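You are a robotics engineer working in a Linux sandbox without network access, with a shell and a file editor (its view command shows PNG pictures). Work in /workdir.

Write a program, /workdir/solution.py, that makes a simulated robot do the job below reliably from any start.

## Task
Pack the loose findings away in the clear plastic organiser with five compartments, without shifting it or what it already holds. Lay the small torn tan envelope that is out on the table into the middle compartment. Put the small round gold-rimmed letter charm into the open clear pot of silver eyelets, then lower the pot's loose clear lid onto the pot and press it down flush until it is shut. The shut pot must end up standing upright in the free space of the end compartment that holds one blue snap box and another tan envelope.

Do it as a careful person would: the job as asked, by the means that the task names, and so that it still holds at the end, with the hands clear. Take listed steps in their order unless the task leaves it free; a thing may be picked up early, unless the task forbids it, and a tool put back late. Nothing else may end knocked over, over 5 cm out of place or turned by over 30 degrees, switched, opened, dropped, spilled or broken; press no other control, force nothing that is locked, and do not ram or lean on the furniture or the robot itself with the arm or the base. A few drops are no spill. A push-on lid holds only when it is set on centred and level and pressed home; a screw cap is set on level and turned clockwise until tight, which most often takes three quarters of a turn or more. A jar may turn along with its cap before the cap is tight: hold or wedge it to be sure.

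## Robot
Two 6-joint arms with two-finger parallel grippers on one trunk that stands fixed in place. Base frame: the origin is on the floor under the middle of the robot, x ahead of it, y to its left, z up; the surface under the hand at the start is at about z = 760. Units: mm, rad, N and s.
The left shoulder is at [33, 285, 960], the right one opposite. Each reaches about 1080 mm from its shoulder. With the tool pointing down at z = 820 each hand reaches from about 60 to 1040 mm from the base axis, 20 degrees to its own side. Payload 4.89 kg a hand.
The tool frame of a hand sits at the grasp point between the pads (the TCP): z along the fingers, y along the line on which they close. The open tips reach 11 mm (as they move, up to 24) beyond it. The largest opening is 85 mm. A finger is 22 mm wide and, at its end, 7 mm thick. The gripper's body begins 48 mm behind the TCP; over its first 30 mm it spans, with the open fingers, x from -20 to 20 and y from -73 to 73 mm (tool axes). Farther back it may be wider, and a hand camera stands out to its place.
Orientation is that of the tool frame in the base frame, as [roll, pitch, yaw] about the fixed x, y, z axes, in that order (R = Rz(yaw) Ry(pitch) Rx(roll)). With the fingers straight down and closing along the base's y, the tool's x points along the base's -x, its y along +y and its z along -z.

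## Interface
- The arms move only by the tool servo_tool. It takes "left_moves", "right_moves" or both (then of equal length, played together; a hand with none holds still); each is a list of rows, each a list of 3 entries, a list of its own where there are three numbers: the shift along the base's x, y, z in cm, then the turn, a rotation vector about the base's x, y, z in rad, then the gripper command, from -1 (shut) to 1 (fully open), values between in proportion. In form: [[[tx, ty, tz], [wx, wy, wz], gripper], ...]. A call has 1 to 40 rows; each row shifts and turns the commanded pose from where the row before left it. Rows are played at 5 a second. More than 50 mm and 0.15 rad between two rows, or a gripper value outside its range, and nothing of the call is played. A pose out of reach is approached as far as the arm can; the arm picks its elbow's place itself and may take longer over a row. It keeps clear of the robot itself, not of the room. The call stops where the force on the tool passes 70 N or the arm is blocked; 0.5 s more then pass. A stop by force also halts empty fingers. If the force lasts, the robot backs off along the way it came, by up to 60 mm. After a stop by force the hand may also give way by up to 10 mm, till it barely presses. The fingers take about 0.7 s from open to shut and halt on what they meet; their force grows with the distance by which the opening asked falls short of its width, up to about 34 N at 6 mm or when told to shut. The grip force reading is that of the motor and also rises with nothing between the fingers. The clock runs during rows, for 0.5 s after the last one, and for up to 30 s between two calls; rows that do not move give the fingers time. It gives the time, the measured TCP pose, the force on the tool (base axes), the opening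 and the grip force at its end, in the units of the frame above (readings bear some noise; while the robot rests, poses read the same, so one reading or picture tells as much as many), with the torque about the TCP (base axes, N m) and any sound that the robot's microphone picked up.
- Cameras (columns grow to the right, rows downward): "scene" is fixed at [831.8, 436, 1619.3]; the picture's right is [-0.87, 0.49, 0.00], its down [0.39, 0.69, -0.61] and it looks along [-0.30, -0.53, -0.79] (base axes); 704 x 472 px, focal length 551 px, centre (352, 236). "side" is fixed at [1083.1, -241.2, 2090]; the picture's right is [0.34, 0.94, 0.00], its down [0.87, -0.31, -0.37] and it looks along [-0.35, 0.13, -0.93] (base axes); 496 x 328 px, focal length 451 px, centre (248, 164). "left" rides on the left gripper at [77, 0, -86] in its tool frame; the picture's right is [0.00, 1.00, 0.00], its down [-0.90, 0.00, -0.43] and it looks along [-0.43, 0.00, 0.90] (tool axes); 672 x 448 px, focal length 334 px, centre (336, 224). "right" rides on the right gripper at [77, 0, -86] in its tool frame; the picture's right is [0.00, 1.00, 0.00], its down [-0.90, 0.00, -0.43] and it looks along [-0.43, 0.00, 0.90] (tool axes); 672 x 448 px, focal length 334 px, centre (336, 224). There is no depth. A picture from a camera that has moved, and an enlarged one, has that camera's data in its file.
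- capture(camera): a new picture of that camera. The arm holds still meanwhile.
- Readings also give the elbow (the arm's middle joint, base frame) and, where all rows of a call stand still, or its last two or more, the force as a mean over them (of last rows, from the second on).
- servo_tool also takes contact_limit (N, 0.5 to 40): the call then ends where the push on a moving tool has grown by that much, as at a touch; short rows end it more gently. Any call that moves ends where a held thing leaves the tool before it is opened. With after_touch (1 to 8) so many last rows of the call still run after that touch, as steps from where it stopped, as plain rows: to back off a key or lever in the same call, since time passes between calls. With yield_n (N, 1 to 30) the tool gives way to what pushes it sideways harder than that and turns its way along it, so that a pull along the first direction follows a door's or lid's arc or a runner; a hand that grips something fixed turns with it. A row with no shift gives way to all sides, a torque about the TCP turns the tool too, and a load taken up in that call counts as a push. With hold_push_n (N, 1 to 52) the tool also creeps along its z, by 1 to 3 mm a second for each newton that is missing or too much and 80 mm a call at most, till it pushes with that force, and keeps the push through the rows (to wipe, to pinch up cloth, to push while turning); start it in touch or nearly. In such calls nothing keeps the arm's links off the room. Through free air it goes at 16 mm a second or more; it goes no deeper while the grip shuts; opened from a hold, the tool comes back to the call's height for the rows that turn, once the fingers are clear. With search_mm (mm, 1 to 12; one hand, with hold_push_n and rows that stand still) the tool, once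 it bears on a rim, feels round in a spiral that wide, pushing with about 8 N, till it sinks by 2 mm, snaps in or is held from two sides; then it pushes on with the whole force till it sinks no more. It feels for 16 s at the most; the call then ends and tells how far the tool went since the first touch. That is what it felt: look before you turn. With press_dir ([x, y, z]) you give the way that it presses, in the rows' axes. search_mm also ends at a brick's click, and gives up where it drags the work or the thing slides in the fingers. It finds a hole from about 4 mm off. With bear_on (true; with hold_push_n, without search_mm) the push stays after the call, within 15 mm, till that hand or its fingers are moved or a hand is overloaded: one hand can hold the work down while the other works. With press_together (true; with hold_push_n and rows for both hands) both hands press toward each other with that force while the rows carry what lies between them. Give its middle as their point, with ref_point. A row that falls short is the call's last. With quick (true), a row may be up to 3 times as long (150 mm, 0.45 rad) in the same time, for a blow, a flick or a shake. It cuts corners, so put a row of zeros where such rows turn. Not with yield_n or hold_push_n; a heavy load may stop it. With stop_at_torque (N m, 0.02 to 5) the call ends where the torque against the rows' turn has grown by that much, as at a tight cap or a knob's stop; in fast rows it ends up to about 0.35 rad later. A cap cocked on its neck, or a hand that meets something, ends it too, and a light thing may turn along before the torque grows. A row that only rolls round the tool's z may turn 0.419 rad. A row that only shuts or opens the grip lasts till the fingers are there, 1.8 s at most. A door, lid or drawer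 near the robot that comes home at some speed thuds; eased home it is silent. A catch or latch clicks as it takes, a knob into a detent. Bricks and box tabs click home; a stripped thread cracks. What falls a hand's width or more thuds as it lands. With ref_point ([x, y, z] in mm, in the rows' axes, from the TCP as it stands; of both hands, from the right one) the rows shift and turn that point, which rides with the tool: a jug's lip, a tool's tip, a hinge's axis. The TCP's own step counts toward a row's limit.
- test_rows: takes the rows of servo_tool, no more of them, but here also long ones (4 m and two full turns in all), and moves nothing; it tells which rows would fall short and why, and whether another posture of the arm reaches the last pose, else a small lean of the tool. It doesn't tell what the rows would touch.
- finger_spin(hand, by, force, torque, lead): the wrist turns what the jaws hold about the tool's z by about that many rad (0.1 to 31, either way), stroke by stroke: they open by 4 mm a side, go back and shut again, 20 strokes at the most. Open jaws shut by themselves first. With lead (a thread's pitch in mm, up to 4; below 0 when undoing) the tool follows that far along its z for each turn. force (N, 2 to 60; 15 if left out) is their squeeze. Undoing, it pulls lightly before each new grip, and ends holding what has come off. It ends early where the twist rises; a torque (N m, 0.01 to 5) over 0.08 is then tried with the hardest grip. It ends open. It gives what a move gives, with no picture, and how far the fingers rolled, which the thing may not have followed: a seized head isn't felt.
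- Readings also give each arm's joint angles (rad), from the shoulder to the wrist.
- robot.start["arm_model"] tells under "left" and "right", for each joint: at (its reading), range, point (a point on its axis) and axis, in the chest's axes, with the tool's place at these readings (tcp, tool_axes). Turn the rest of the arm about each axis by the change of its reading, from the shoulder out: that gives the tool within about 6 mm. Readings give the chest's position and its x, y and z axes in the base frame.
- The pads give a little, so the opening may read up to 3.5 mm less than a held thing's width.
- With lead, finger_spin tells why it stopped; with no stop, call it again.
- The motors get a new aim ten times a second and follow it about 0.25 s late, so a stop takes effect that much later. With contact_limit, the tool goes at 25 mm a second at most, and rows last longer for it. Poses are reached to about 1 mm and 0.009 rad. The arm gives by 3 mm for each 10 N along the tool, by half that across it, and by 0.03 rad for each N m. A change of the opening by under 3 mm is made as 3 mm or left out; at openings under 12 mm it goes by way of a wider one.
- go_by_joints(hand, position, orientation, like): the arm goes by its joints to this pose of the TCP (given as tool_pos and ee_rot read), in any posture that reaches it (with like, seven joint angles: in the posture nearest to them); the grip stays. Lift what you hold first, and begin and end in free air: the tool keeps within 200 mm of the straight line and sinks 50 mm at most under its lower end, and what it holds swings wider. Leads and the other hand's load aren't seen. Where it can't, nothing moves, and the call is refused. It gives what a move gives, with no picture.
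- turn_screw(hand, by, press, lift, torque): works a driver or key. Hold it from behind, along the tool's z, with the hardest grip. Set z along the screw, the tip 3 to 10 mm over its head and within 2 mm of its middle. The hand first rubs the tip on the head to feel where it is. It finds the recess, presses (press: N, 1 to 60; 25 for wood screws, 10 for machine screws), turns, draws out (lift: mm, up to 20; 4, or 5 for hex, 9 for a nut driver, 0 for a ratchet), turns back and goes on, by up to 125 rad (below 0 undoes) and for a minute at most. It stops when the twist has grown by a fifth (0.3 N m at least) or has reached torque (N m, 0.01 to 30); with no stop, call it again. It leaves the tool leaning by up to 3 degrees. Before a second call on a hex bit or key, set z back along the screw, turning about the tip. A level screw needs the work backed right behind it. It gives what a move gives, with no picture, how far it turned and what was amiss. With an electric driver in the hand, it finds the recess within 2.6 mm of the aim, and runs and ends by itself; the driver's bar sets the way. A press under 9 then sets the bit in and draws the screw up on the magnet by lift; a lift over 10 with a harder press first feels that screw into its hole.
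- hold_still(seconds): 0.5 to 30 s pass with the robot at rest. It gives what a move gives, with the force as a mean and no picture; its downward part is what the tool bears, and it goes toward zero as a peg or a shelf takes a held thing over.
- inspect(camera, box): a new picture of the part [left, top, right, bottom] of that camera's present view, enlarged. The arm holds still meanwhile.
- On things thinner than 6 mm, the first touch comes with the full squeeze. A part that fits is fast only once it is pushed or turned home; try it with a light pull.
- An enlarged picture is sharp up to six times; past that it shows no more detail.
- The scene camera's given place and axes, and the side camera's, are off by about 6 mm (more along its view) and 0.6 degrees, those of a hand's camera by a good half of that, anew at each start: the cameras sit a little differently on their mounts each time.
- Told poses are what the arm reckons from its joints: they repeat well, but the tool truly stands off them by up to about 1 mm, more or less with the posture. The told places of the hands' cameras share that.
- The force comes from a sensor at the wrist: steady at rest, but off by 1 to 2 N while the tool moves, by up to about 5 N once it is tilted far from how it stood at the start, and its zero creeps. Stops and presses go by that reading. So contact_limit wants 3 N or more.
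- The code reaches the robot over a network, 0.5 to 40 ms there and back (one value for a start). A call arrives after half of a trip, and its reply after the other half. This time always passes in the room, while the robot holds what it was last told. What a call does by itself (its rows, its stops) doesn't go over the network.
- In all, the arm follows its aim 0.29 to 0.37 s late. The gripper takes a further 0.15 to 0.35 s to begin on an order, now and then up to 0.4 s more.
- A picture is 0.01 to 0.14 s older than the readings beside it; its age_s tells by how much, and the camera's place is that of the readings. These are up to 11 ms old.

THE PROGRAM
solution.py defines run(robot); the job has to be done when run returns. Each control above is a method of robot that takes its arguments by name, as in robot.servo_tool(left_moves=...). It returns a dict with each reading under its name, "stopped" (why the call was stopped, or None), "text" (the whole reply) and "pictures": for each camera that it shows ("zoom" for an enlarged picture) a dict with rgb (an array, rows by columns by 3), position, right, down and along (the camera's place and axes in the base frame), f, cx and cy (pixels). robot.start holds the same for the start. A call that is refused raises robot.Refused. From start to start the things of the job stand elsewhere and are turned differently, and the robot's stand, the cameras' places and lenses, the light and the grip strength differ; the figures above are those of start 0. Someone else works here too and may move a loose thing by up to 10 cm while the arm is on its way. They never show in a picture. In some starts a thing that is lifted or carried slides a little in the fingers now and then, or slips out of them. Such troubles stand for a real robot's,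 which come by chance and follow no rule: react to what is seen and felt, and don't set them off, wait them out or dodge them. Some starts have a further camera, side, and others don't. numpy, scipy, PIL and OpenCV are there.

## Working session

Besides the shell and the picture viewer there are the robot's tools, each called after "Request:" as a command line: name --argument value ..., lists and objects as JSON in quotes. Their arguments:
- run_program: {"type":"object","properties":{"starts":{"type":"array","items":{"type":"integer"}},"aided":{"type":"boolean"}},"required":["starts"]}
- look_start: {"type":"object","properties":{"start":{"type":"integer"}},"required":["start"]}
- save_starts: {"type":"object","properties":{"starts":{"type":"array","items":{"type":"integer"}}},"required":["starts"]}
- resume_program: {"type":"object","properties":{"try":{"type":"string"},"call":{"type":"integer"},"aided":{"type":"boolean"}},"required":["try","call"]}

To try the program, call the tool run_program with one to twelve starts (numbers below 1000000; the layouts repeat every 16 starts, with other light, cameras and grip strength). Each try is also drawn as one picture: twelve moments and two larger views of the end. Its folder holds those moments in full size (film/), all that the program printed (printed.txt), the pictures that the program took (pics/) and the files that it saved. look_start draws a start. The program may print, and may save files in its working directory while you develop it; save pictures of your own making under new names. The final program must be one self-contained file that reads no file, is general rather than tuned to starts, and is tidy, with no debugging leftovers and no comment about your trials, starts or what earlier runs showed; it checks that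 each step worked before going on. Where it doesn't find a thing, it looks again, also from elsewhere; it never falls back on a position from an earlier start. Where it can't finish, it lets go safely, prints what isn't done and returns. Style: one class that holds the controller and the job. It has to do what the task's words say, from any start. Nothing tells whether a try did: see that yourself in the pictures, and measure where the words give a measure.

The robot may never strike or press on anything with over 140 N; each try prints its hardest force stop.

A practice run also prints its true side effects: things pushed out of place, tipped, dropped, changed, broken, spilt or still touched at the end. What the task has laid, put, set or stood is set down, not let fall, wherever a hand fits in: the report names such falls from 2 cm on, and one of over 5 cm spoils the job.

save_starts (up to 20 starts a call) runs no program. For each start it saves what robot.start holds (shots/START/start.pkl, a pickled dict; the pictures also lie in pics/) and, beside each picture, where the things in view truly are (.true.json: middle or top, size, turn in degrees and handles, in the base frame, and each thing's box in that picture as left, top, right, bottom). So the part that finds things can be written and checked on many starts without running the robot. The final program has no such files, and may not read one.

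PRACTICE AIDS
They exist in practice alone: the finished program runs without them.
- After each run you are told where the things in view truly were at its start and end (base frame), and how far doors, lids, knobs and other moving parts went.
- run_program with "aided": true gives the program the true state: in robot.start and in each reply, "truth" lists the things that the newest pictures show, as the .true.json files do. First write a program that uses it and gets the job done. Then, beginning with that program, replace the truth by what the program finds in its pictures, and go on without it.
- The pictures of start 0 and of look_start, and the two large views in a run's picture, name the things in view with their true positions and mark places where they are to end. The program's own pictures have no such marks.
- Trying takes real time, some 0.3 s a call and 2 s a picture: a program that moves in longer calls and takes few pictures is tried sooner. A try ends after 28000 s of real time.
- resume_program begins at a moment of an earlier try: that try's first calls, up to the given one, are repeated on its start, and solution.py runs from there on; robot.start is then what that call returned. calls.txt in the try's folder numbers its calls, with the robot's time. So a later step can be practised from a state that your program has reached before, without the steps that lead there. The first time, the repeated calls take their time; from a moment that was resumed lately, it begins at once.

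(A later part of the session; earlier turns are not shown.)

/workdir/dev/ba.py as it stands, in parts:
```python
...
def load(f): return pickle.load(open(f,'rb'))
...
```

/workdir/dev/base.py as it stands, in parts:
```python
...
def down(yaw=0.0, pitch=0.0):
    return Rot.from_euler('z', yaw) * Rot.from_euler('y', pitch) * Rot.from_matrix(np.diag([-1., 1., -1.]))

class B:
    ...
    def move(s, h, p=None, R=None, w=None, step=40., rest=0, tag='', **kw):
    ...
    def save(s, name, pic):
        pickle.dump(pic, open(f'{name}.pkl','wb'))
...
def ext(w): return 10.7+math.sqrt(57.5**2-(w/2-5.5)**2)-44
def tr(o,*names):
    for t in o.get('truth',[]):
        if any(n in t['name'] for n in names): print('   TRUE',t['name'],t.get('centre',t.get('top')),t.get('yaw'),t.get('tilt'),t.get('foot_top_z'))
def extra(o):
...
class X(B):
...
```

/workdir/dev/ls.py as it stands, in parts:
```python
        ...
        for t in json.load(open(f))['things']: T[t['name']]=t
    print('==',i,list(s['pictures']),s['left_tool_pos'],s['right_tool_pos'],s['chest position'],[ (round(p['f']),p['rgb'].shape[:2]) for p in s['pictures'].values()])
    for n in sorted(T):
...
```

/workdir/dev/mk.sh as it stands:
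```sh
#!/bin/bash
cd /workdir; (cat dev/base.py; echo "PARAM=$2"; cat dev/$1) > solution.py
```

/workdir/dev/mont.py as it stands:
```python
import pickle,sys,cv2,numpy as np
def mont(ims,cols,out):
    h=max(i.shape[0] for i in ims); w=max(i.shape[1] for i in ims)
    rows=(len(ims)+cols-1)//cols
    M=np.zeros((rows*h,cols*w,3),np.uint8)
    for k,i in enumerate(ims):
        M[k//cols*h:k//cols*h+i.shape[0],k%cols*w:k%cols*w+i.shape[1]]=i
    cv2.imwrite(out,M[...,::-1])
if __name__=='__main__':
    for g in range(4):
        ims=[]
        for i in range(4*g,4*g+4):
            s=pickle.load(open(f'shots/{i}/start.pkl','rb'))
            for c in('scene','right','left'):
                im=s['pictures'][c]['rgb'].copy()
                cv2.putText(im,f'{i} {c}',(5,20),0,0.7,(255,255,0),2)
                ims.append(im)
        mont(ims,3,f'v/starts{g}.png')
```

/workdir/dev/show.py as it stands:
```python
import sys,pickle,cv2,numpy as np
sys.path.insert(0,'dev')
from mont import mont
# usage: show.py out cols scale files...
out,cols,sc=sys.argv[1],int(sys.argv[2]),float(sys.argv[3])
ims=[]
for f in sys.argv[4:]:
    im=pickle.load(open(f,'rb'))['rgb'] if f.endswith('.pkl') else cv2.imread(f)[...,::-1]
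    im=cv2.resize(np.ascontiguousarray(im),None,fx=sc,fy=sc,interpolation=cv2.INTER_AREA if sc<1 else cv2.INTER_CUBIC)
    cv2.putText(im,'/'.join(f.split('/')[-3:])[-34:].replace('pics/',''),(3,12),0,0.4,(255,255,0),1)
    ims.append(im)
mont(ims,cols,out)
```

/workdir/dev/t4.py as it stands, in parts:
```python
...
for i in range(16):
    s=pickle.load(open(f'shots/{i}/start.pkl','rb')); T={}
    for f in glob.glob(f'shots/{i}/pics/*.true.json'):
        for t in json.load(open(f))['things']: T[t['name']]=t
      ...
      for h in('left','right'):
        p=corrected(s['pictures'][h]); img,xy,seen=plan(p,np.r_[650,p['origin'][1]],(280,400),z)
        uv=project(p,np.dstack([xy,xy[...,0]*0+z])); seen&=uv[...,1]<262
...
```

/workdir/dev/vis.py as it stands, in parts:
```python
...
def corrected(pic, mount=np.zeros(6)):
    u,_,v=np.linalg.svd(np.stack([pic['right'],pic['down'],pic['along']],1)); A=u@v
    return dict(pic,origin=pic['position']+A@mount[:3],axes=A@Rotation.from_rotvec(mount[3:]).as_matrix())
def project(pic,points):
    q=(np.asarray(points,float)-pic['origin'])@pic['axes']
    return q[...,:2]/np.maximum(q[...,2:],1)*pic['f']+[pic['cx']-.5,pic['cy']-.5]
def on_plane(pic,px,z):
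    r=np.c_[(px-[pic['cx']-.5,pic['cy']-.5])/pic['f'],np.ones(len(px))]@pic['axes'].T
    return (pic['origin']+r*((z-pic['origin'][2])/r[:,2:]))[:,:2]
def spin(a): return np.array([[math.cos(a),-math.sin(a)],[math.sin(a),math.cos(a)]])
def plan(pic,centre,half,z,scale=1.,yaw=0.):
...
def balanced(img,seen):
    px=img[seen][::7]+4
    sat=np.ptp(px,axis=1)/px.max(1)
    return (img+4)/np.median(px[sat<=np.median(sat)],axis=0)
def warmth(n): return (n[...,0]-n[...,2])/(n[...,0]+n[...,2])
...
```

View /workdir/v/a.png

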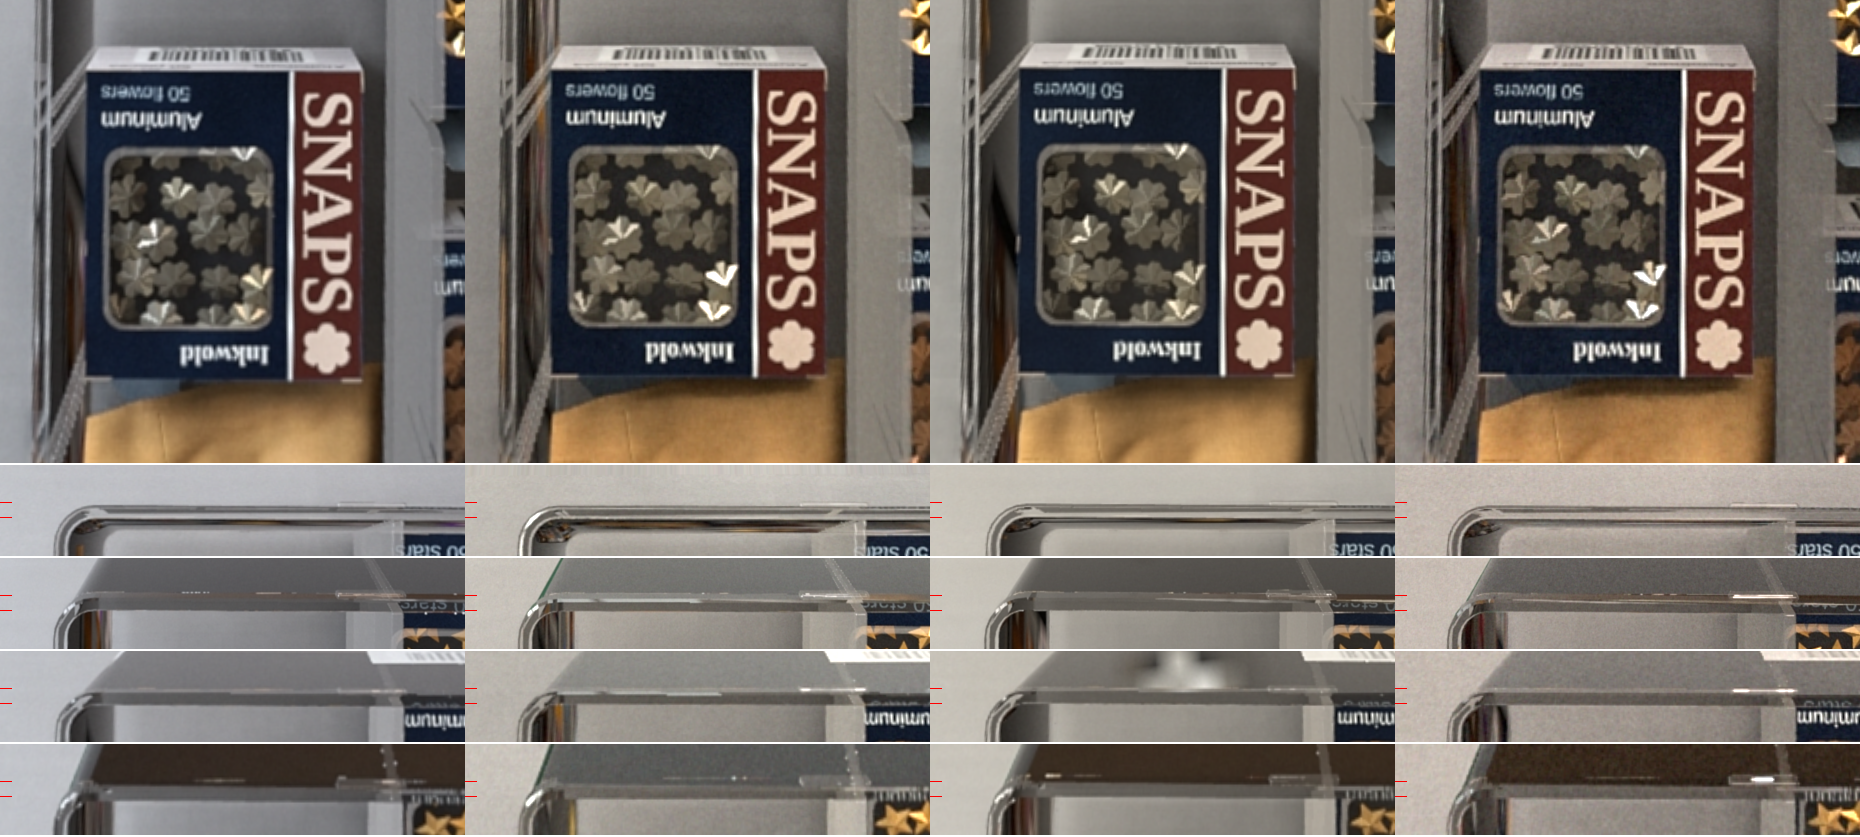

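```bash
cd /workdir; cat > dev/x10.py <<'E'
def run(robot):
    b = X(robot); h='right'
    b.move(h,[700,-200,900],down(0),w=48,rest=2)
    def go(d,n=1,rest=0,w=48,tag=''):
        g=w/42.5-1
        o=robot.servo_tool(right_moves=[[list(np.array(d)/10/n),[0,0,0],g]]*n+[[[0,0,0],[0,0,0],g]]*rest)
        P=np.array(o['right_tool_pos'])-[700,-200,900]; r=(Rot.from_euler('xyz',o['right_ee_rot'])*down(0).inv()).as_rotvec()
        return ' '.join(f'{v:.1f}' for v in P)+f' p{r[1]*1000:.0f}'
    print('zero',' | '.join(go([0,0,0]) for k in range(6)))
    print('zero long',' | '.join(go([0,0,0],rest=6) for k in range(4)))
    print('x+.3',' | '.join(go([.3,0,0],rest=1) for k in range(8)))
    print('x-.3',' | '.join(go([-.3,0,0],rest=1) for k in range(8)))
    print('grip',' | '.join(go([0,0,0],rest=2,w=w) for w in (54,48,54,48)))
    print('hold',[robot.hold_still(seconds=1)['right_tool_pos'] for k in range(3)])
    print('z20',' | '.join(go([0,0,s*20],n=2,rest=1) for s in (1,-1,1,-1,1,-1)))
    print('x30',' | '.join(go([s*30,0,0],n=2,rest=1) for s in (1,-1,1,-1,1,-1)))
    print('x2',' | '.join(go([s*2,0,0],n=2,rest=1) for s in (1,1,-1,-1,1,-1)))
E
dev/mk.sh x10.py 0
```

```text
(no output)
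```

Request:
run_program --starts '[4]' --aided true

```text
start 4: the program ran to its end; ended at 66 s after 52 calls; force stops 0; side effects: none; picture: runs/014_start4/film.png
truly, at the start (base frame, mm): torn envelope middle [543.0, 198.0, 765.0], turned -150.0 degrees; organiser third bay top [748.0, 99.0, 762.0], turned -90.0 degrees; letter charm middle [610.0, -116.0, 761.0], turned 41.0 degrees; eyelet pot middle [535.0, -336.0, 773.0], turned 47.0 degrees; organiser fifth bay top [748.0, -9.0, 762.0], turned -90.0 degrees; black eyelet middle [734.0, -434.0, 770.0], turned -90.0 degrees; eyelet dish middle [750.0, -430.0, 772.0], turned -90.0 degrees; gem jar lid middle [679.0, 153.0, 782.0], turned -90.0 degrees; setting mat middle [730.0, -235.0, 761.0], turned -88.0 degrees; purple gem jar middle [692.0, 153.0, 782.0], turned -90.0 degrees; eyelet pot lid middle [553.0, 20.0, 762.0], turned -90.0 degrees; sorting dish middle [885.0, -430.0, 772.0], turned -90.0 degrees; topaz gem jar middle [712.0, 153.0, 782.0], turned -90.0 degrees; navy button middle [687.0, 211.0, 774.0], turned -70.0 degrees; brass button middle [686.0, 225.0, 774.0], turned -70.0 degrees; amber gem jar middle [732.0, 153.0, 782.0], turned -90.0 degrees
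truly, at the end (base frame, mm): torn envelope middle [543.0, 198.0, 765.0], turned -150.0 degrees; organiser third bay top [748.0, 99.0, 762.0], turned -90.0 degrees; letter charm middle [610.0, -116.0, 761.0], turned 41.0 degrees; eyelet pot middle [535.0, -336.0, 773.0], turned 47.0 degrees; organiser fifth bay top [748.0, -9.0, 762.0], turned -90.0 degrees; setting mat middle [730.0, -235.0, 761.0], turned -88.0 degrees; tan leather blank middle [885.0, -175.0, 761.0], turned -77.0 degrees; pewter flower snap box middle [755.0, -12.0, 773.0], turned -90.0 degrees; red leather blank middle [899.0, -234.0, 761.0], turned -98.0 degrees; moonstone envelope middle [799.0, -10.0, 777.0], turned -90.0 degrees; blue leather blank middle [885.0, -308.0, 761.0], turned -59.0 degrees; nickel eyelet middle [753.0, -418.0, 770.0], turned -90.0 degrees; eyelet dish middle [750.0, -430.0, 772.0], turned -90.0 degrees; black eyelet middle [734.0, -434.0, 770.0], turned -90.0 degrees; copper eyelet middle [767.0, -428.0, 770.0], turned -90.0 degrees; gold star snap box middle [707.0, 45.0, 773.0], turned -91.0 degrees
zero -0.1 -0.2 0.0 p0 | -0.1 -0.2 0.0 p0 | -0.1 -0.2 0.0 p0 | -0.1 -0.2 0.0 p0 | -0.1 -0.2 0.0 p0 | -0.1 -0.2 0.0 p0
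zero long -0.1 -0.2 0.0 p0 | -0.1 -0.2 0.0 p0 | -0.1 -0.2 0.0 p0 | -0.1 -0.2 0.0 p0
x+.3 -0.1 -0.2 0.0 p0 | 1.0 0.4 -0.1 p0 | 1.0 0.4 -0.1 p0 | 1.4 -0.6 -0.2 p0 | 1.4 -0.6 -0.2 p0 | 2.2 0.1 -0.2 p0 | 2.2 0.1 -0.2 p0 | 2.2 0.1 -0.2 p0
x-.3 2.2 0.1 -0.2 p0 | 2.2 0.1 -0.2 p0 | 2.2 0.1 -0.2 p0 | 1.5 -0.6 0.0 p0 | 1.5 -0.5 0.0 p0 | 1.5 -0.5 0.0 p0 | 0.0 -0.1 -0.1 p0 | 0.0 -0.1 -0.1 p0
grip 0.0 -0.1 -0.1 p0 | 0.0 -0.1 -0.1 p0 | 0.0 -0.1 -0.1 p0 | 0.0 -0.1 -0.1 p0
hold [[700.0, -200.1, 899.9], [700.0, -200.1, 899.9], [700.0, -200.1, 899.9]]
z20 0.1 -0.3 20.2 p0 | 0.2 0.0 -0.4 p0 | 0.1 0.1 19.8 p0 | 0.1 0.2 -0.4 p0 | 0.1 0.1 20.2 p0 | 0.4 0.1 0.1 p0
x30 30.4 0.0 0.2 p1 | 0.2 -0.5 -0.2 p0 | 30.5 -0.5 -0.1 p1 | 0.6 0.2 0.4 p0 | 29.9 -0.2 -0.2 p1 | 0.1 -0.5 0.2 p0
x2 2.6 -0.4 -0.1 p0 | 4.2 -0.4 0.1 p0 | 2.3 -0.1 0.1 p0 | -0.2 -0.4 0.0 p0 | 2.3 -0.4 0.0 p0 | 0.6 -0.1 0.2 p0
```

```bash
cd /workdir
cat >> dev/vis.py <<'E'

BOX_TOP=783.4
# organiser frame here: origin at near end of white line
PATCHES=(('navy',(1,52,-35,-1)),('red',(1,52,1.5,11)),('tan',(62,95,-30,8)),('navy',(-40,5,25,55)),('navy',(30,85,25,55)),('red',(-40,85,58,68)),('bare',(-35,-14,-30,10)))
def colours(n):
    r,g,b=n[...,0],n[...,1],n[...,2]; warm=warmth(n)
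    c=dict(navy=np.clip((-warm-.08)/.15,0,1)*(r<.6),red=np.clip((r/g-1.2)/.3,0,1)*(g<1.35*b),tan=np.clip((warm-.12)/.15,0,1)*(g>1.25*b))
    c['bare']=np.clip(1-sum(c.values()),0,1)
    return c
def organiser_guess(pic,centre,half,yaws):
    img,xy,seen=plan(pic,centre,half,BOX_TOP,.5); c=colours(balanced(img,seen))
    g=np.stack(np.mgrid[-110:111:2,-110:111:2],-1); best=(0,None)
    for yaw in yaws:
        u,v=np.moveaxis(g@spin(yaw),-1,0); total=0
        for name,(x0,x1,y0,y1) in PATCHES:
            k=((u>=x0)&(u<=x1)&(v>=y0)&(v<=y1)).astype(np.float32)
            total=total+np.log(np.maximum(cv2.filter2D((c[name]*seen).astype(np.float32),-1,k/k.sum(),borderType=cv2.BORDER_CONSTANT),0)+.01)
        i=np.argmax(total); s=math.exp(total.flat[i]/len(PATCHES))
        if s>best[0]: best=(s,np.r_[xy.reshape(-1,2)[i],yaw])
    return best
def peak(p):
    i=int(np.clip(np.argmax(p),1,len(p)-2)); a,b,c=p[i-1:i+2]
    return i+np.clip(.5*(a-c)/min(a-2*b+c,-1e-9),-1,1),b
def box_corner(pic,guess):
    pose=np.array(guess,float); S=8
    for reach,turns in((9,np.arange(-6,7,1.5)),(2,np.arange(-1.5,1.6,.3))):
        rows=[]
        for t in np.radians(turns):
            yaw=pose[2]+t; mid=pose[:2]+spin(yaw)@[20,-10]
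            img,_,seen=plan(pic,mid,(34,26),BOX_TOP,S,yaw); g=img.mean(-1); g=g/np.percentile(g,95)
            across=np.median(g[18*S:62*S],0); 
            line=-ndimage.gaussian_filter1d(across,.4*S,order=2)[(36-reach)*S:(36+reach)*S]
            v,sv=peak(line); v=v/S-reach
            along=np.percentile(g[:,int((36+v-28)*S):int((36+v-2)*S)],25,axis=1)
            u,su=peak(-ndimage.gaussian_filter1d(along,.3*S,order=1)[(14-reach)*S:(14+reach)*S])
            rows.append((sv*S*S,su*S,*(pose[:2]+spin(yaw)@[u/S-reach,v]),yaw))
        rows=np.array(rows); i,_=peak(rows[:,0]*rows[:,1])
        r=np.array([np.interp(i,np.arange(len(rows)),c) for c in rows.T]); pose=r[2:]
    return pose,r[:2]
E
cat > dev/t10.py <<'E'
import sys,pickle,json,glob,time; sys.path.insert(0,'dev')
from vis import *
from ba import load
np.set_printoptions(suppress=True,precision=2,linewidth=220)
for s in (0,1,2,3,9,10,11,12):
    R=f'runs/012_start{s}/'; d=np.load(R+'d.npy'); T=json.load(open(R+'T.json')); O=np.array(T['organiser fifth bay']['top'][:2]); C=np.r_[O+[-28.8,9],0]
    p=corrected(load(R+'org.pkl')); t=time.time(); sc,g=organiser_guess(p,O+[-60,40],(170,220),np.radians(np.arange(-180,180,8))); 
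    sc2,g2=organiser_guess(p,O+[-60,40],(170,220),np.radians(np.arange(30,330,8)))
    line=f'{s} {sc:.2f} {g-C} F{sc2:.2f} {time.time()-t:.1f}s'
    for n in 'cal0 cal1 cal2 cal3 cal4 bay5 rel5'.split():
        q,st=box_corner(corrected(load(R+n+'.pkl'),d),g+[3,-3,.04]); e=q-C; line+=f' | {e[0]:.2f} {e[1]:.2f} {np.degrees(e[2]):.1f} s{st[0]:.1f},{st[1]:.1f}'
    print(line)
E
python3 dev/t10.py
```

```text
0 0.28 [-3.2   3.   -0.07] F0.16 1.4s | 0.97 -0.76 -0.1 s2.2,0.8 | 1.09 -0.81 -0.4 s2.3,0.9 | 1.06 -0.79 -0.4 s2.2,0.8 | 1.51 -1.11 0.1 s2.1,0.7 | 1.12 -0.70 -0.5 s2.0,0.8 | 1.07 -0.72 -0.5 s2.4,0.9 | 0.77 -0.81 -0.4 s2.7,0.8
1 0.33 [-1.2   3.   -0.07] F0.17 1.4s | 0.51 -1.13 -0.1 s2.5,0.9 | 0.64 -0.91 -0.2 s2.5,1.0 | 0.73 -0.88 -0.3 s2.6,0.9 | 0.64 -1.00 0.2 s2.4,0.8 | 0.67 -0.92 -0.1 s2.3,0.8 | 0.72 -0.96 -0.2 s2.6,1.0 | 0.54 -0.78 -0.3 s2.9,1.0Traceback (most recent call last):
  File "/workdir/dev/t10.py", line 11, in <module>
    q,st=box_corner(corrected(load(R+n+'.pkl'),d),g+[3,-3,.04]); e=q-C; line+=f' | {e[0]:.2f} {e[1]:.2f} {np.degrees(e[2]):.1f} s{st[0]:.1f},{st[1]:.1f}'
         ~~~~~~~~~~^^^^^^^^^^^^^^^^^^^^^^^^^^^^^^^^^^^^^^^^^^^^
  File "/workdir/dev/vis.py", line 109, in box_corner
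    along=np.percentile(g[:,int((36+v-28)*S):int((36+v-2)*S)],25,axis=1)
    return _quantile_unchecked(
        a, q, axis, out, overwrite_input, method, keepdims, weights)
    return _ureduce(a,
                    func=_quantile_ureduce_func,
    ...<5 lines>...
                    overwrite_input=overwrite_input,
                    method=method)
    r = func(a, **kwargs)
    result = _quantile(arr,
                       quantiles=q,
    ...<2 lines>...
                       out=out,
                       weights=wgt)
    slices_having_nans = np.isnan(arr[-1, ...])
                                  ~~~^^^^^^^^^
IndexError: index -1 is out of bounds for axis 0 with size 0
```

```bash
cd /workdir; sed -i 's/int((36+v-28)\*S):int((36+v-2)\*S)/int((36+v-26)*S):int((36+v-2)*S)/' dev/vis.py; cat > dev/t11.py <<'E'
import sys,pickle,json,glob,time; sys.path.insert(0,'dev')
from vis import *
from ba import load
from mont import mont
ims=[]
for s in (0,1,10,11):
    R=f'runs/012_start{s}/'; d=np.load(R+'d.npy'); T=json.load(open(R+'T.json')); O=np.array(T['organiser fifth bay']['top'][:2]); C=O+[-28.8,9]
    img,xy,seen=plan(corrected(load(R+'org.pkl'),d),C+[25,20],(90,75),BOX_TOP,3); n=balanced(img,seen); c=colours(n)
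    for im in (np.clip(n*150,0,255).astype(np.uint8),(np.dstack([c['red']+c['tan'],c['tan'],c['navy']]).clip(0,1)*255).astype(np.uint8)):
        im=np.ascontiguousarray(im)
        for name,(x0,x1,y0,y1) in PATCHES: cv2.rectangle(im,(int((y0+55)*3),int((x0+65)*3)),(int((y1+55)*3),int((x1+65)*3)),(0,255,0),1)
        ims.append(im)
mont(ims[0::2]+ims[1::2],4,'v/a.png')
E
python3 dev/t11.py; python3 dev/t10.py | sed -E 's/ s[0-9.]+,[0-9.]+//g'
```

```text
0 0.28 [-3.2   3.   -0.07] F0.16 1.5s | 0.96 -0.78 -0.1 | 1.08 -0.82 -0.3 | 1.06 -0.78 -0.4 | 1.49 -1.14 0.2 | 1.11 -0.70 -0.5 | 1.07 -0.71 -0.5 | 0.78 -0.78 -0.4
1 0.33 [-1.2   3.   -0.07] F0.17 1.4s | 0.49 -1.17 0.0 | 0.64 -0.91 -0.2 | 0.73 -0.87 -0.3 | 0.57 -1.10 0.4 | 0.65 -0.97 -0.0 | 0.70 -0.97 -0.1 | 0.53 -0.80 -0.3
2 0.28 [-3.2   1.   -0.07] F0.16 1.5s | -0.31 0.94 0.1 | 0.02 1.03 -0.1 | 0.12 0.95 -0.3 | -0.52 0.82 0.6 | 0.00 1.01 -0.1 | -0.13 1.04 -0.1 | -0.41 0.99 -0.2
3 0.31 [ 0.8  -1.   -0.07] F0.17 1.4s | 0.41 -0.70 -0.0 | 0.45 -0.38 -0.3 | 0.39 -0.29 -0.4 | 0.55 -0.07 -0.7 | 0.31 -0.48 -0.0 | 0.38 -0.54 0.1 | 0.41 -0.54 -0.6
9 0.27 [-1.2   1.   -0.07] F0.15 1.4s | -0.17 -2.01 -0.2 | -0.11 -1.84 -0.2 | -0.04 -1.61 -0.5 | 0.35 -1.74 -0.2 | -0.19 -1.92 0.1 | -0.02 -1.88 -0.1 | -0.44 -1.85 -0.4
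10 0.31 [ 0.8   3.   -0.07] F0.17 1.4s | 0.72 -1.16 -0.4 | 0.77 -1.11 -0.3 | 0.91 -1.13 -0.3 | 0.53 -1.36 -0.1 | 0.76 -1.24 -0.1 | 0.73 -1.22 -0.3 | 0.55 -1.18 -0.5
11 0.35 [-1.2   3.   -0.07] F0.18 1.4s | -0.24 -0.91 -0.2 | 0.04 -0.85 -0.3 | 0.02 -1.00 -0.3 | -0.49 -1.06 0.3 | -0.17 -1.03 0.0 | -0.13 -0.88 -0.3 | -0.68 -0.58 -0.3
12 0.30 [ 0.8  -1.   -0.07] F0.16 1.4s | 1.45 -1.95 -0.1 | 1.74 -1.89 -0.1 | 1.78 -1.80 -0.3 | 2.05 -1.88 -0.0 | 1.68 -1.94 -0.0 | 1.75 -1.82 -0.3 | 0.94 -2.18 0.3
```

View /workdir/v/a.png

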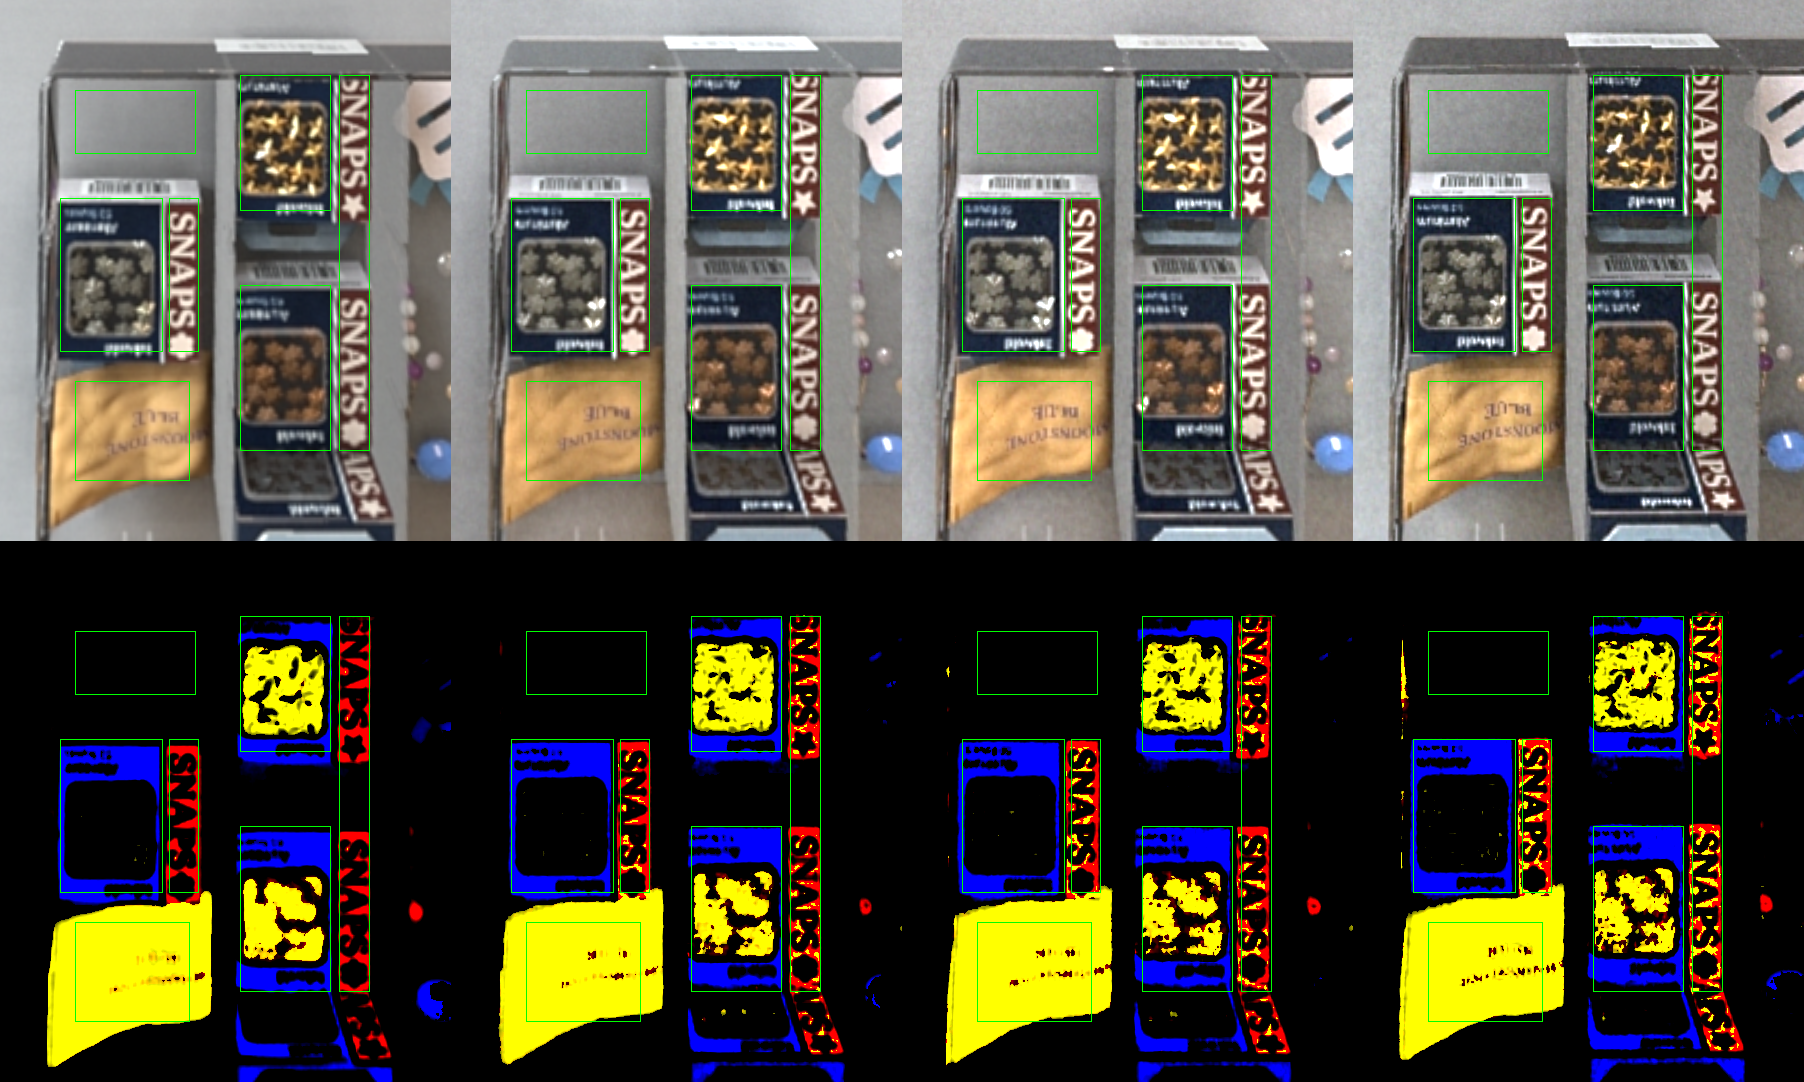

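```bash
cd /workdir; cat > dev/t12.py <<'E'
import sys,pickle,json,glob,time; sys.path.insert(0,'dev')
from vis import *
from ba import load
from base import ext
np.set_printoptions(suppress=True,precision=2,linewidth=220)
def tip(p,d):
    C=np.array([[0,1,0],[-.903,0,-.43],[-.43,0,.903]]).T; F=np.diag([-1,1,-1])
    q=dict(p,position=F@[77,0,-86.]); q['right'],q['down'],q['along']=(F@C).T
    img,xy,_=plan(corrected(q,d),np.array([-7.,0]),(5,18),-ext(30),20); g=img.mean(-1); o=[]
    for y in(-16.2,16.2):
        c=int((y+18)*20); pr=np.log(g[:,c-6:c+7].mean(1)); o.append(-12+peak(abs(ndimage.gaussian_filter1d(pr,2,order=1))[30:110])[0]/20+1.5)
    r=np.log(g[-20:].mean(0)); dr=ndimage.gaussian_filter1d(r,2,order=1)
    a=-18+(30+peak(dr[30:90])[0])/20; b=-18+(630+peak(-dr[630:690])[0])/20
    return np.array([np.mean(o),(a+b)/2,b-a])
out=[]
for s in (0,1,2,3,9,10,11,12):
    R=f'runs/012_start{s}/'; d=np.load(R+'d.npy'); T=json.load(open(R+'T.json')); O=np.array(T['organiser fifth bay']['top'][:2]); C=np.r_[O+[-28.8,8],0]
    P=[load(R+n+'.pkl') for n in 'cal0 cal1 cal2 cal4 bay5 rel5 org'.split()]; obs=[]
    for p in P:
        c=corrected(p); q,st=box_corner(c,C); pts=np.c_[[q[:2],q[:2]+spin(q[2])@[50,0]],[BOX_TOP]*2]; obs.append(project(c,pts))
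    def res(v):
        o=[]
        for p,px in zip(P,obs):
            a,b=on_plane(corrected(p,v[:6]),px,BOX_TOP); o+=[*(a-C[:2]-v[6:8]),(b-a)[1]*.5-v[8]]
        return np.r_[np.array(o)/.1,v[:3]/4,v[3:6]/.007]
    r=least_squares(res,np.zeros(9),x_scale=[1,1,1,.003,.003,.003,1,1,1]); m=r.x[:6]; np.save(R+'m.npy',m)
    f=load(R+'fing.pkl'); a,b=tip(f,d),tip(f,m); out.append([*a,*b])
    print(s,(m*[1,1,1,1e3,1e3,1e3]),(d*[1,1,1,1e3,1e3,1e3]),r.x[6:],'rms',round(.1*r.fun[:-6].std(),3),a,b)
print(np.std(out,0),np.mean(out,0))
E
python3 dev/t12.py
```

```text
0 [ -2.01   4.36 -10.75   1.95   2.86  -0.43] [ -1.94   2.72 -10.93  -5.26   2.62  -2.59] [ 1.06  0.22 -0.19] rms 0.103 [-9.47  0.17 30.84] [-8.76  0.11 30.81]
1 [-3.12  3.15  0.08  3.47  2.04 -1.75] [-3.44  2.09  0.25 -1.08  4.04 -4.83] [ 0.72 -0.03 -0.16] rms 0.119 [-9.61  0.04 30.46] [-9.04  0.05 30.54]
2 [ 1.82 -2.29 -5.89 -9.91 -0.15 -4.97] [  1.05  -3.56  -5.36 -15.11   3.64  -6.66] [ 0.    1.95 -0.13] rms 0.107 [-8.5   0.01 30.63] [-7.75  0.43 30.3 ]
3 [ 1.24  2.15 -3.72  6.31  2.32 -3.63] [ 0.7   1.79 -3.82  4.67  4.68 -5.8 ] [ 0.4   0.49 -0.14] rms 0.091 [-9.15 -0.31 30.7 ] [-9.   -0.13 30.69]
9 [-0.63 -1.77  0.17 -2.79  4.46  2.96] [ 0.25 -2.98 -0.13 -7.88  0.17  1.17] [-0.04 -0.87 -0.01] rms 0.205 [-8.59 -0.21 30.85] [-8.   -0.56 30.8 ]
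10 [-1.24 -0.1  -4.36  2.49  1.21  1.47] [-0.59 -0.4  -4.33  1.33 -1.58  0.4 ] [ 0.78 -0.21 -0.1 ] rms 0.096 [-8.27  0.19 30.51] [-8.1  -0.09 30.54]
11 [-3.95  1.07 -0.86  0.93  3.94 -2.63] [-3.46  0.43 -0.16 -1.59  2.46 -5.64] [-0.1   0.05 -0.16] rms 0.111 [-8.88 -0.03 30.36] [-8.42 -0.35 30.57]
12 [-1.33  0.61 -2.98 -1.45  5.02 -4.48] [ -1.52  -2.13  -2.14 -13.15   6.04  -7.46] [ 1.74 -0.98 -0.05] rms 0.171 [-9.52 -0.29 30.29] [-8.   -0.31 30.6 ]
[0.48 0.18 0.2  0.46 0.29 0.16] [-9.   -0.05 30.58 -8.38 -0.11 30.61]
```

```bash
cd /workdir
python3 - <<'E'
import pickle,json,glob,numpy as np
s=pickle.load(open('shots/3/start.pkl','rb')); print([k for k in s]); m=s['arm_model']['left']; print(str(m)[:500])
T={}
for i in range(16):
    s=pickle.load(open(f'shots/{i}/start.pkl','rb')); print(i,[(round(s['pictures'][h]['f']),s['pictures'][h]['rgb'].shape[:2]) for h in('left','right')],s['chest position'],end='; ')
    t={}
    for f in glob.glob(f'shots/{i}/pics/*.true.json'):
        for q in json.load(open(f))['things']: t[q['name']]=q
    O=t['organiser fifth bay']['top']
    for n,q in t.items():
        if 'centre' in q and q['foot_top_z'][1]>780: T[n]=(np.subtract(q['centre'][:2],O[:2]).tolist(),q['size'],q['foot_top_z'][1])
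print()
for n,v in T.items(): print(n,v)
E
```

```text
['stopped', 'text', 'clock', 'left_tool_pos', 'left_ee_rot', 'left_force', 'left_torque', 'left_width', 'left_finger_force', 'left_joint angles', 'left_elbow', 'right_tool_pos', 'right_ee_rot', 'right_force', 'right_torque', 'right_width', 'right_finger_force', 'right_joint angles', 'right_elbow', 'chest position', 'chest axes', 'pictures', 'arm_model']
{'at': [-0.05184, 0.16092, 0.0, 1.4591, 1.61914, 1.57115, -0.05114], 'range': [[-2.96706, 2.96706], [-1.65806, 1.95477], [0.0, 0.0], [0.03491, 2.86234], [-1.15192, 4.76475], [-2.96706, 2.96706], [-3.05433, 3.05433]], 'point': [[60.0, 420.0, 0.0], [67.1, 282.2, 0.0], [67.1, 282.2, 0.0], [128.4, 416.5, 419.5], [519.4, 436.8, 400.2], [525.9, 310.0, 400.2], [625.7, 315.2, 300.1]], 'axis': [[0.0, 0.0, -1.0], [-0.0518, 0.9987, 0.0], [0.0, 0.0, 0.0], [-0.0518, 0.9987, 0.0], [0.0518, -0.9987, 0.0], [0.9
0 [(334, (448, 672)), (334, (448, 672))] [-0.2, -0.1, 960.0]; 1 [(334, (448, 672)), (334, (448, 672))] [0.1, -0.1, 959.9]; 2 [(334, (448, 672)), (334, (448, 672))] [0.0, -0.1, 960.0]; 3 [(334, (448, 672)), (334, (448, 672))] [0.0, -0.0, 960.2]; 4 [(334, (448, 672)), (334, (448, 672))] [0.1, 0.1, 960.0]; 5 [(334, (448, 672)), (334, (448, 672))] [-0.0, -0.0, 960.0]; 6 [(334, (448, 672)), (334, (448, 672))] [-0.0, 0.0, 959.8]; 7 [(334, (448, 672)), (334, (448, 672))] [-0.0, 0.0, 960.0]; 8 [(334, (448, 672)), (334, (448, 672))] [0.2, -0.1, 959.9]; 9 [(334, (448, 672)), (334, (448, 672))] [-0.2, -0.0, 960.1]; 10 [(334, (448, 672)), (334, (448, 672))] [-0.1, -0.0, 960.1]; 11 [(334, (448, 672)), (334, (448, 672))] [-0.0, -0.2, 960.1]; 12 [(334, (448, 672)), (334, (448, 672))] [-0.0, 0.0, 960.2]; Traceback (most recent call last):
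  File "<stdin>", line 11, in <module>
KeyError: 'foot_top_z'
```

```bash
cd /workdir; python3 - <<'E'
import pickle,json,glob,numpy as np
T={}
for i in range(16):
    t={}
    for f in glob.glob(f'shots/{i}/pics/*.true.json'):
        for q in json.load(open(f))['things']: t[q['name']]=q
    O=t['organiser fifth bay']['top']
    for n,q in t.items():
        if 'centre' in q and q.get('foot_top_z',[0,0])[1]>783 and 'jar' not in n: T[n]=(np.subtract(q['centre'][:2],O[:2]).tolist(),q['size'],q['foot_top_z'][1])
for n,v in T.items(): print(n,v)
E
python3 dev/show.py v/a.png 3 0.6 runs/011_start0/*.pkl; sed -n '/^def run/,$p' runs/011_start0/solution.py; grep '##' runs/011_start0/printed.txt | cut -c1-150;  grep '##' runs/006_start4/printed.txt | cut -c1-120
```

```text
eyelet pot ([-335.0, -102.0], [45.0, 45.0, 27.0], 787.0)
eyelet dish ([2.0, -421.0], [110.0, 110.0, 24.0], 784.0)
sorting dish ([137.0, -421.0], [110.0, 110.0, 24.0], 784.0)
moonstone envelope ([51.0, -2.0], [53.0, 48.0, 31.0], 795.0)
black star snap box ([65.0, 54.0], [48.0, 54.0, 22.0], 817.0)
seed bead bag ([36.0, 221.0], [50.0, 83.0, 30.0], 806.0)
def run(robot):
    b = X(robot); h='right'
    for yaw,w in((1.571,34),(0,34)):
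        b.move(h,[420,-300,900],down(yaw),w=w); out=[]
        x=430
        for D in (4,8,14,22,30,36,40,44,48,52,58,66):
            b.move(h,[x,-300,760-D+ext(w)],step=25,rest=1)
            o=b.move(h,[520,-300,760-D+ext(w)],step=3,contact_limit=3)
            P=b.P(h); out.append((round(760-P[2]+ext(w),1),round(P[0],1))); x=P[0]-16
            b.move(h,[x,-300,P[2]])
        print('## profile',yaw,w,[(float(a),float(c)) for a,c in out]); b.move(h,[x,-300,900])
    b.h=h='left'
    c=np.array([640,207.]); a=np.radians(-179)
    body=np.array([np.sin(a),-np.cos(a)])
    b.look(h,[*c,765],170,0,0.44); b.zoom(h,[252,168,420,280],'env')
    b.pinch(c,0,60,47,43,None,'long'); b.z('e1'); b.move(h,b.pos[h]+[0,0,15],rest=1,tag='##lift'); b.z('e2'); b.truth('torn'); b.move(h,b.pos[h]-[0,0,15],rest=1); b.grip(60); b.move(h,[*c,850]); b.truth('torn')
    b.pinch(c+9*body,1.571,46,28,24,None,'across'); b.z('e3'); b.move(h,b.pos[h]+[0,0,15],rest=1,tag='##lift'); b.z('e4'); b.truth('torn'); b.move(h,b.pos[h]-[0,0,15],rest=1); b.grip(46); b.move(h,[*c,850]); b.truth('torn')
    b.look(h,[*c,765],170,0,-0.9); b.zoom(h,[252,168,420,280],'envs')
    b.move(h,[700,100,950],down(0)); b.look(h,[848-10,49,765],230,0,0); b.zoom(h,[168,112,504,336],'bay3')
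## profile 1.571 34 [(4.3, 456.3), (7.7, 450.7), (14.3, 449.5), (22.5, 449.5), (29.6, 449.1), (36.0, 448.5), (39.8, 445.4), (43.8, 437.4), (47.7, 432.
## profile 0 34 [(4.3, 468.6), (8.3, 468.7), (14.5, 468.7), (21.6, 468.6), (29.7, 468.7), (36.0, 468.6), (40.5, 467.1), (43.8, 465.9), (47.6, 465.3), 
##touch [640.4, 207.2, 778.8] F [1.1, 0.3, 1.5] w 60.5 0.1 stopped in row 8 (left hand): the force on the tool changed by as much
##long [640.5, 206.8, 781.6] F [1.2, 1.2, 3.7] w 45.9 11.5 
##lift [640.2, 206.9, 795.9] F [0.7, 0.9, 0.3] w 45.9 11.9 
##touch [640.0, 215.2, 781.4] F [0.4, 0.3, 1.5] w 45.9 0.2 stopped in row 8 (left hand): the force on the tool changed by as much
##across [640.0, 215.1, 783.6] F [0.7, 0.6, 0.6] w 28.9 19.2 
##lift [639.7, 215.2, 798.4] F [0.8, -0.1, 0.1] w 28.9 18.9 
##touch right aim [ 610.  -116.   778.6] at [609.9, -116.0, 783.5] [-3.142, -0.004, -3.142] F [0.0, -0.4, 1.0] T [0.04, 
##charm right aim [ 609.9 -116.   783.7] at [609.9, -115.9, 784.0] [-3.142, -0.004, -3.142] F [0.0, -0.5, -0.1] T [0.08,
##lifted right aim [ 610. -116.  830.] at [609.8, -116.8, 830.1] [3.14, 0.002, 3.141] F [0.0, -0.3, -0.1] T [0.04, 0.0, 
##rel right aim [ 535.  -336.   812.1] at [534.9, -336.7, 812.2] [3.14, 0.0, 3.141] F [-0.1, -0.3, 0.4] T [0.03, -0.01, 
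##pot x right aim [ 535.  -336.   791.6] at [534.8, -336.6, 791.9] [3.141, 0.005, -1.572] F [-0.2, -0.2, 0.2] T [0.03, -
##pot y right aim [ 535.  -336.   791.6] at [534.9, -336.7, 791.3] [-3.141, 0.003, -3.142] F [-0.3, 0.2, 0.3] T [0.0, -0
##touch right aim [550.   20.  774.2] at [550.2, 19.8, 779.4] [3.142, 0.003, 3.141] F [-0.1, 0.2, 0.9] T [-0.04, -0.02, 
##lid y right aim [550.2  19.8 781.1] at [550.1, 20.0, 781.5] [3.142, 0.003, 3.141] F [-0.2, -0.1, 0.4] T [0.01, -0.02, 
##lifted right aim [550.  20. 830.] at [549.7, 19.7, 830.3] [3.142, 0.003, 3.141] F [-0.6, 0.1, -0.1] T [-0.02, -0.09, 0
##lid down right aim [ 535.  -336.   801.1] at [534.9, -335.5, 808.0] [3.14, 0.003, 3.141] F [0.1, -0.1, 1.0] T [0.03, 0
##push right aim [ 534.9 -335.5  807. ] at [535.0, -335.6, 807.7] [3.142, 0.005, 3.141] F [0.4, -0.4, 2.7] T [0.01, -0.0
##push right aim [ 534.9 -335.5  806. ] at [535.3, -335.5, 807.1] [-3.14, 0.007, 3.141] F [0.0, -0.4, 4.7] T [-0.07, -0.
##push right aim [ 534.9 -335.5  805. ] at [534.9, -336.9, 805.2] [3.14, 0.004, 3.141] F [-0.1, 0.2, 0.1] T [-0.01, -0.0
##push right aim [ 534.9 -335.5  804. ] at [535.0, -337.0, 804.9] [3.14, 0.005, 3.141] F [0.3, 0.4, 2.5] T [-0.05, -0.04
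##push right aim [ 534.9 -335.5  803. ] at [535.2, -336.9, 804.7] [3.14, 0.007, 3.142] F [-0.1, 0.4, 5.0] T [-0.04, -0.0
##push right aim [ 534.9 -335.5  802. ] at [535.2, -336.4, 804.7] [-3.142, 0.007, 3.142] F [0.0, -0.5, 8.0] T [-0.03, 0.
##push right aim [ 534.9 -335.5  801. ] at [535.4, -336.5, 804.5] [-3.142, 0.007, 3.142] F [-0.9, 0.2, 10.2] T [-0.05, 0
##push right aim [ 534.9 -335.5  800. ] at [535.4, -336.8, 803.4] [3.14, 0.007, 3.142] F [-1.7, 0.0, 11.0] T [0.02, 0.04
##push right aim [ 534.9 -335.5  799. ] at [535.6, -336.8, 803.4] [3.14, 0.007, 3.142] F [-0.9, 0.1, 10.3] T [0.01, 0.02
##back right aim [ 534.9 -335.5  806. ] at [533.9, -336.4, 805.5] [3.14, 0.004, 3.142] F [0.0, 0.0, -0.6] T [0.0, -0.01,
##tab right aim [ 569.  -336.   808.8] at [569.2, -337.1, 808.5] [-3.138, -0.003, -3.141] F [-0.2, -0.4, 0.6] T [0.06, -
##lift right aim [ 569.  -336.   818.8] at [568.9, -337.1, 819.1] [-3.138, -0.003, -3.141] F [0.0, -0.1, -0.3] T [0.01, 
##lower right aim [ 569.  -336.   808.8] at [568.8, -337.0, 808.7] [-3.138, -0.003, -3.141] F [-0.2, 0.1, 0.6] T [0.0, -
```

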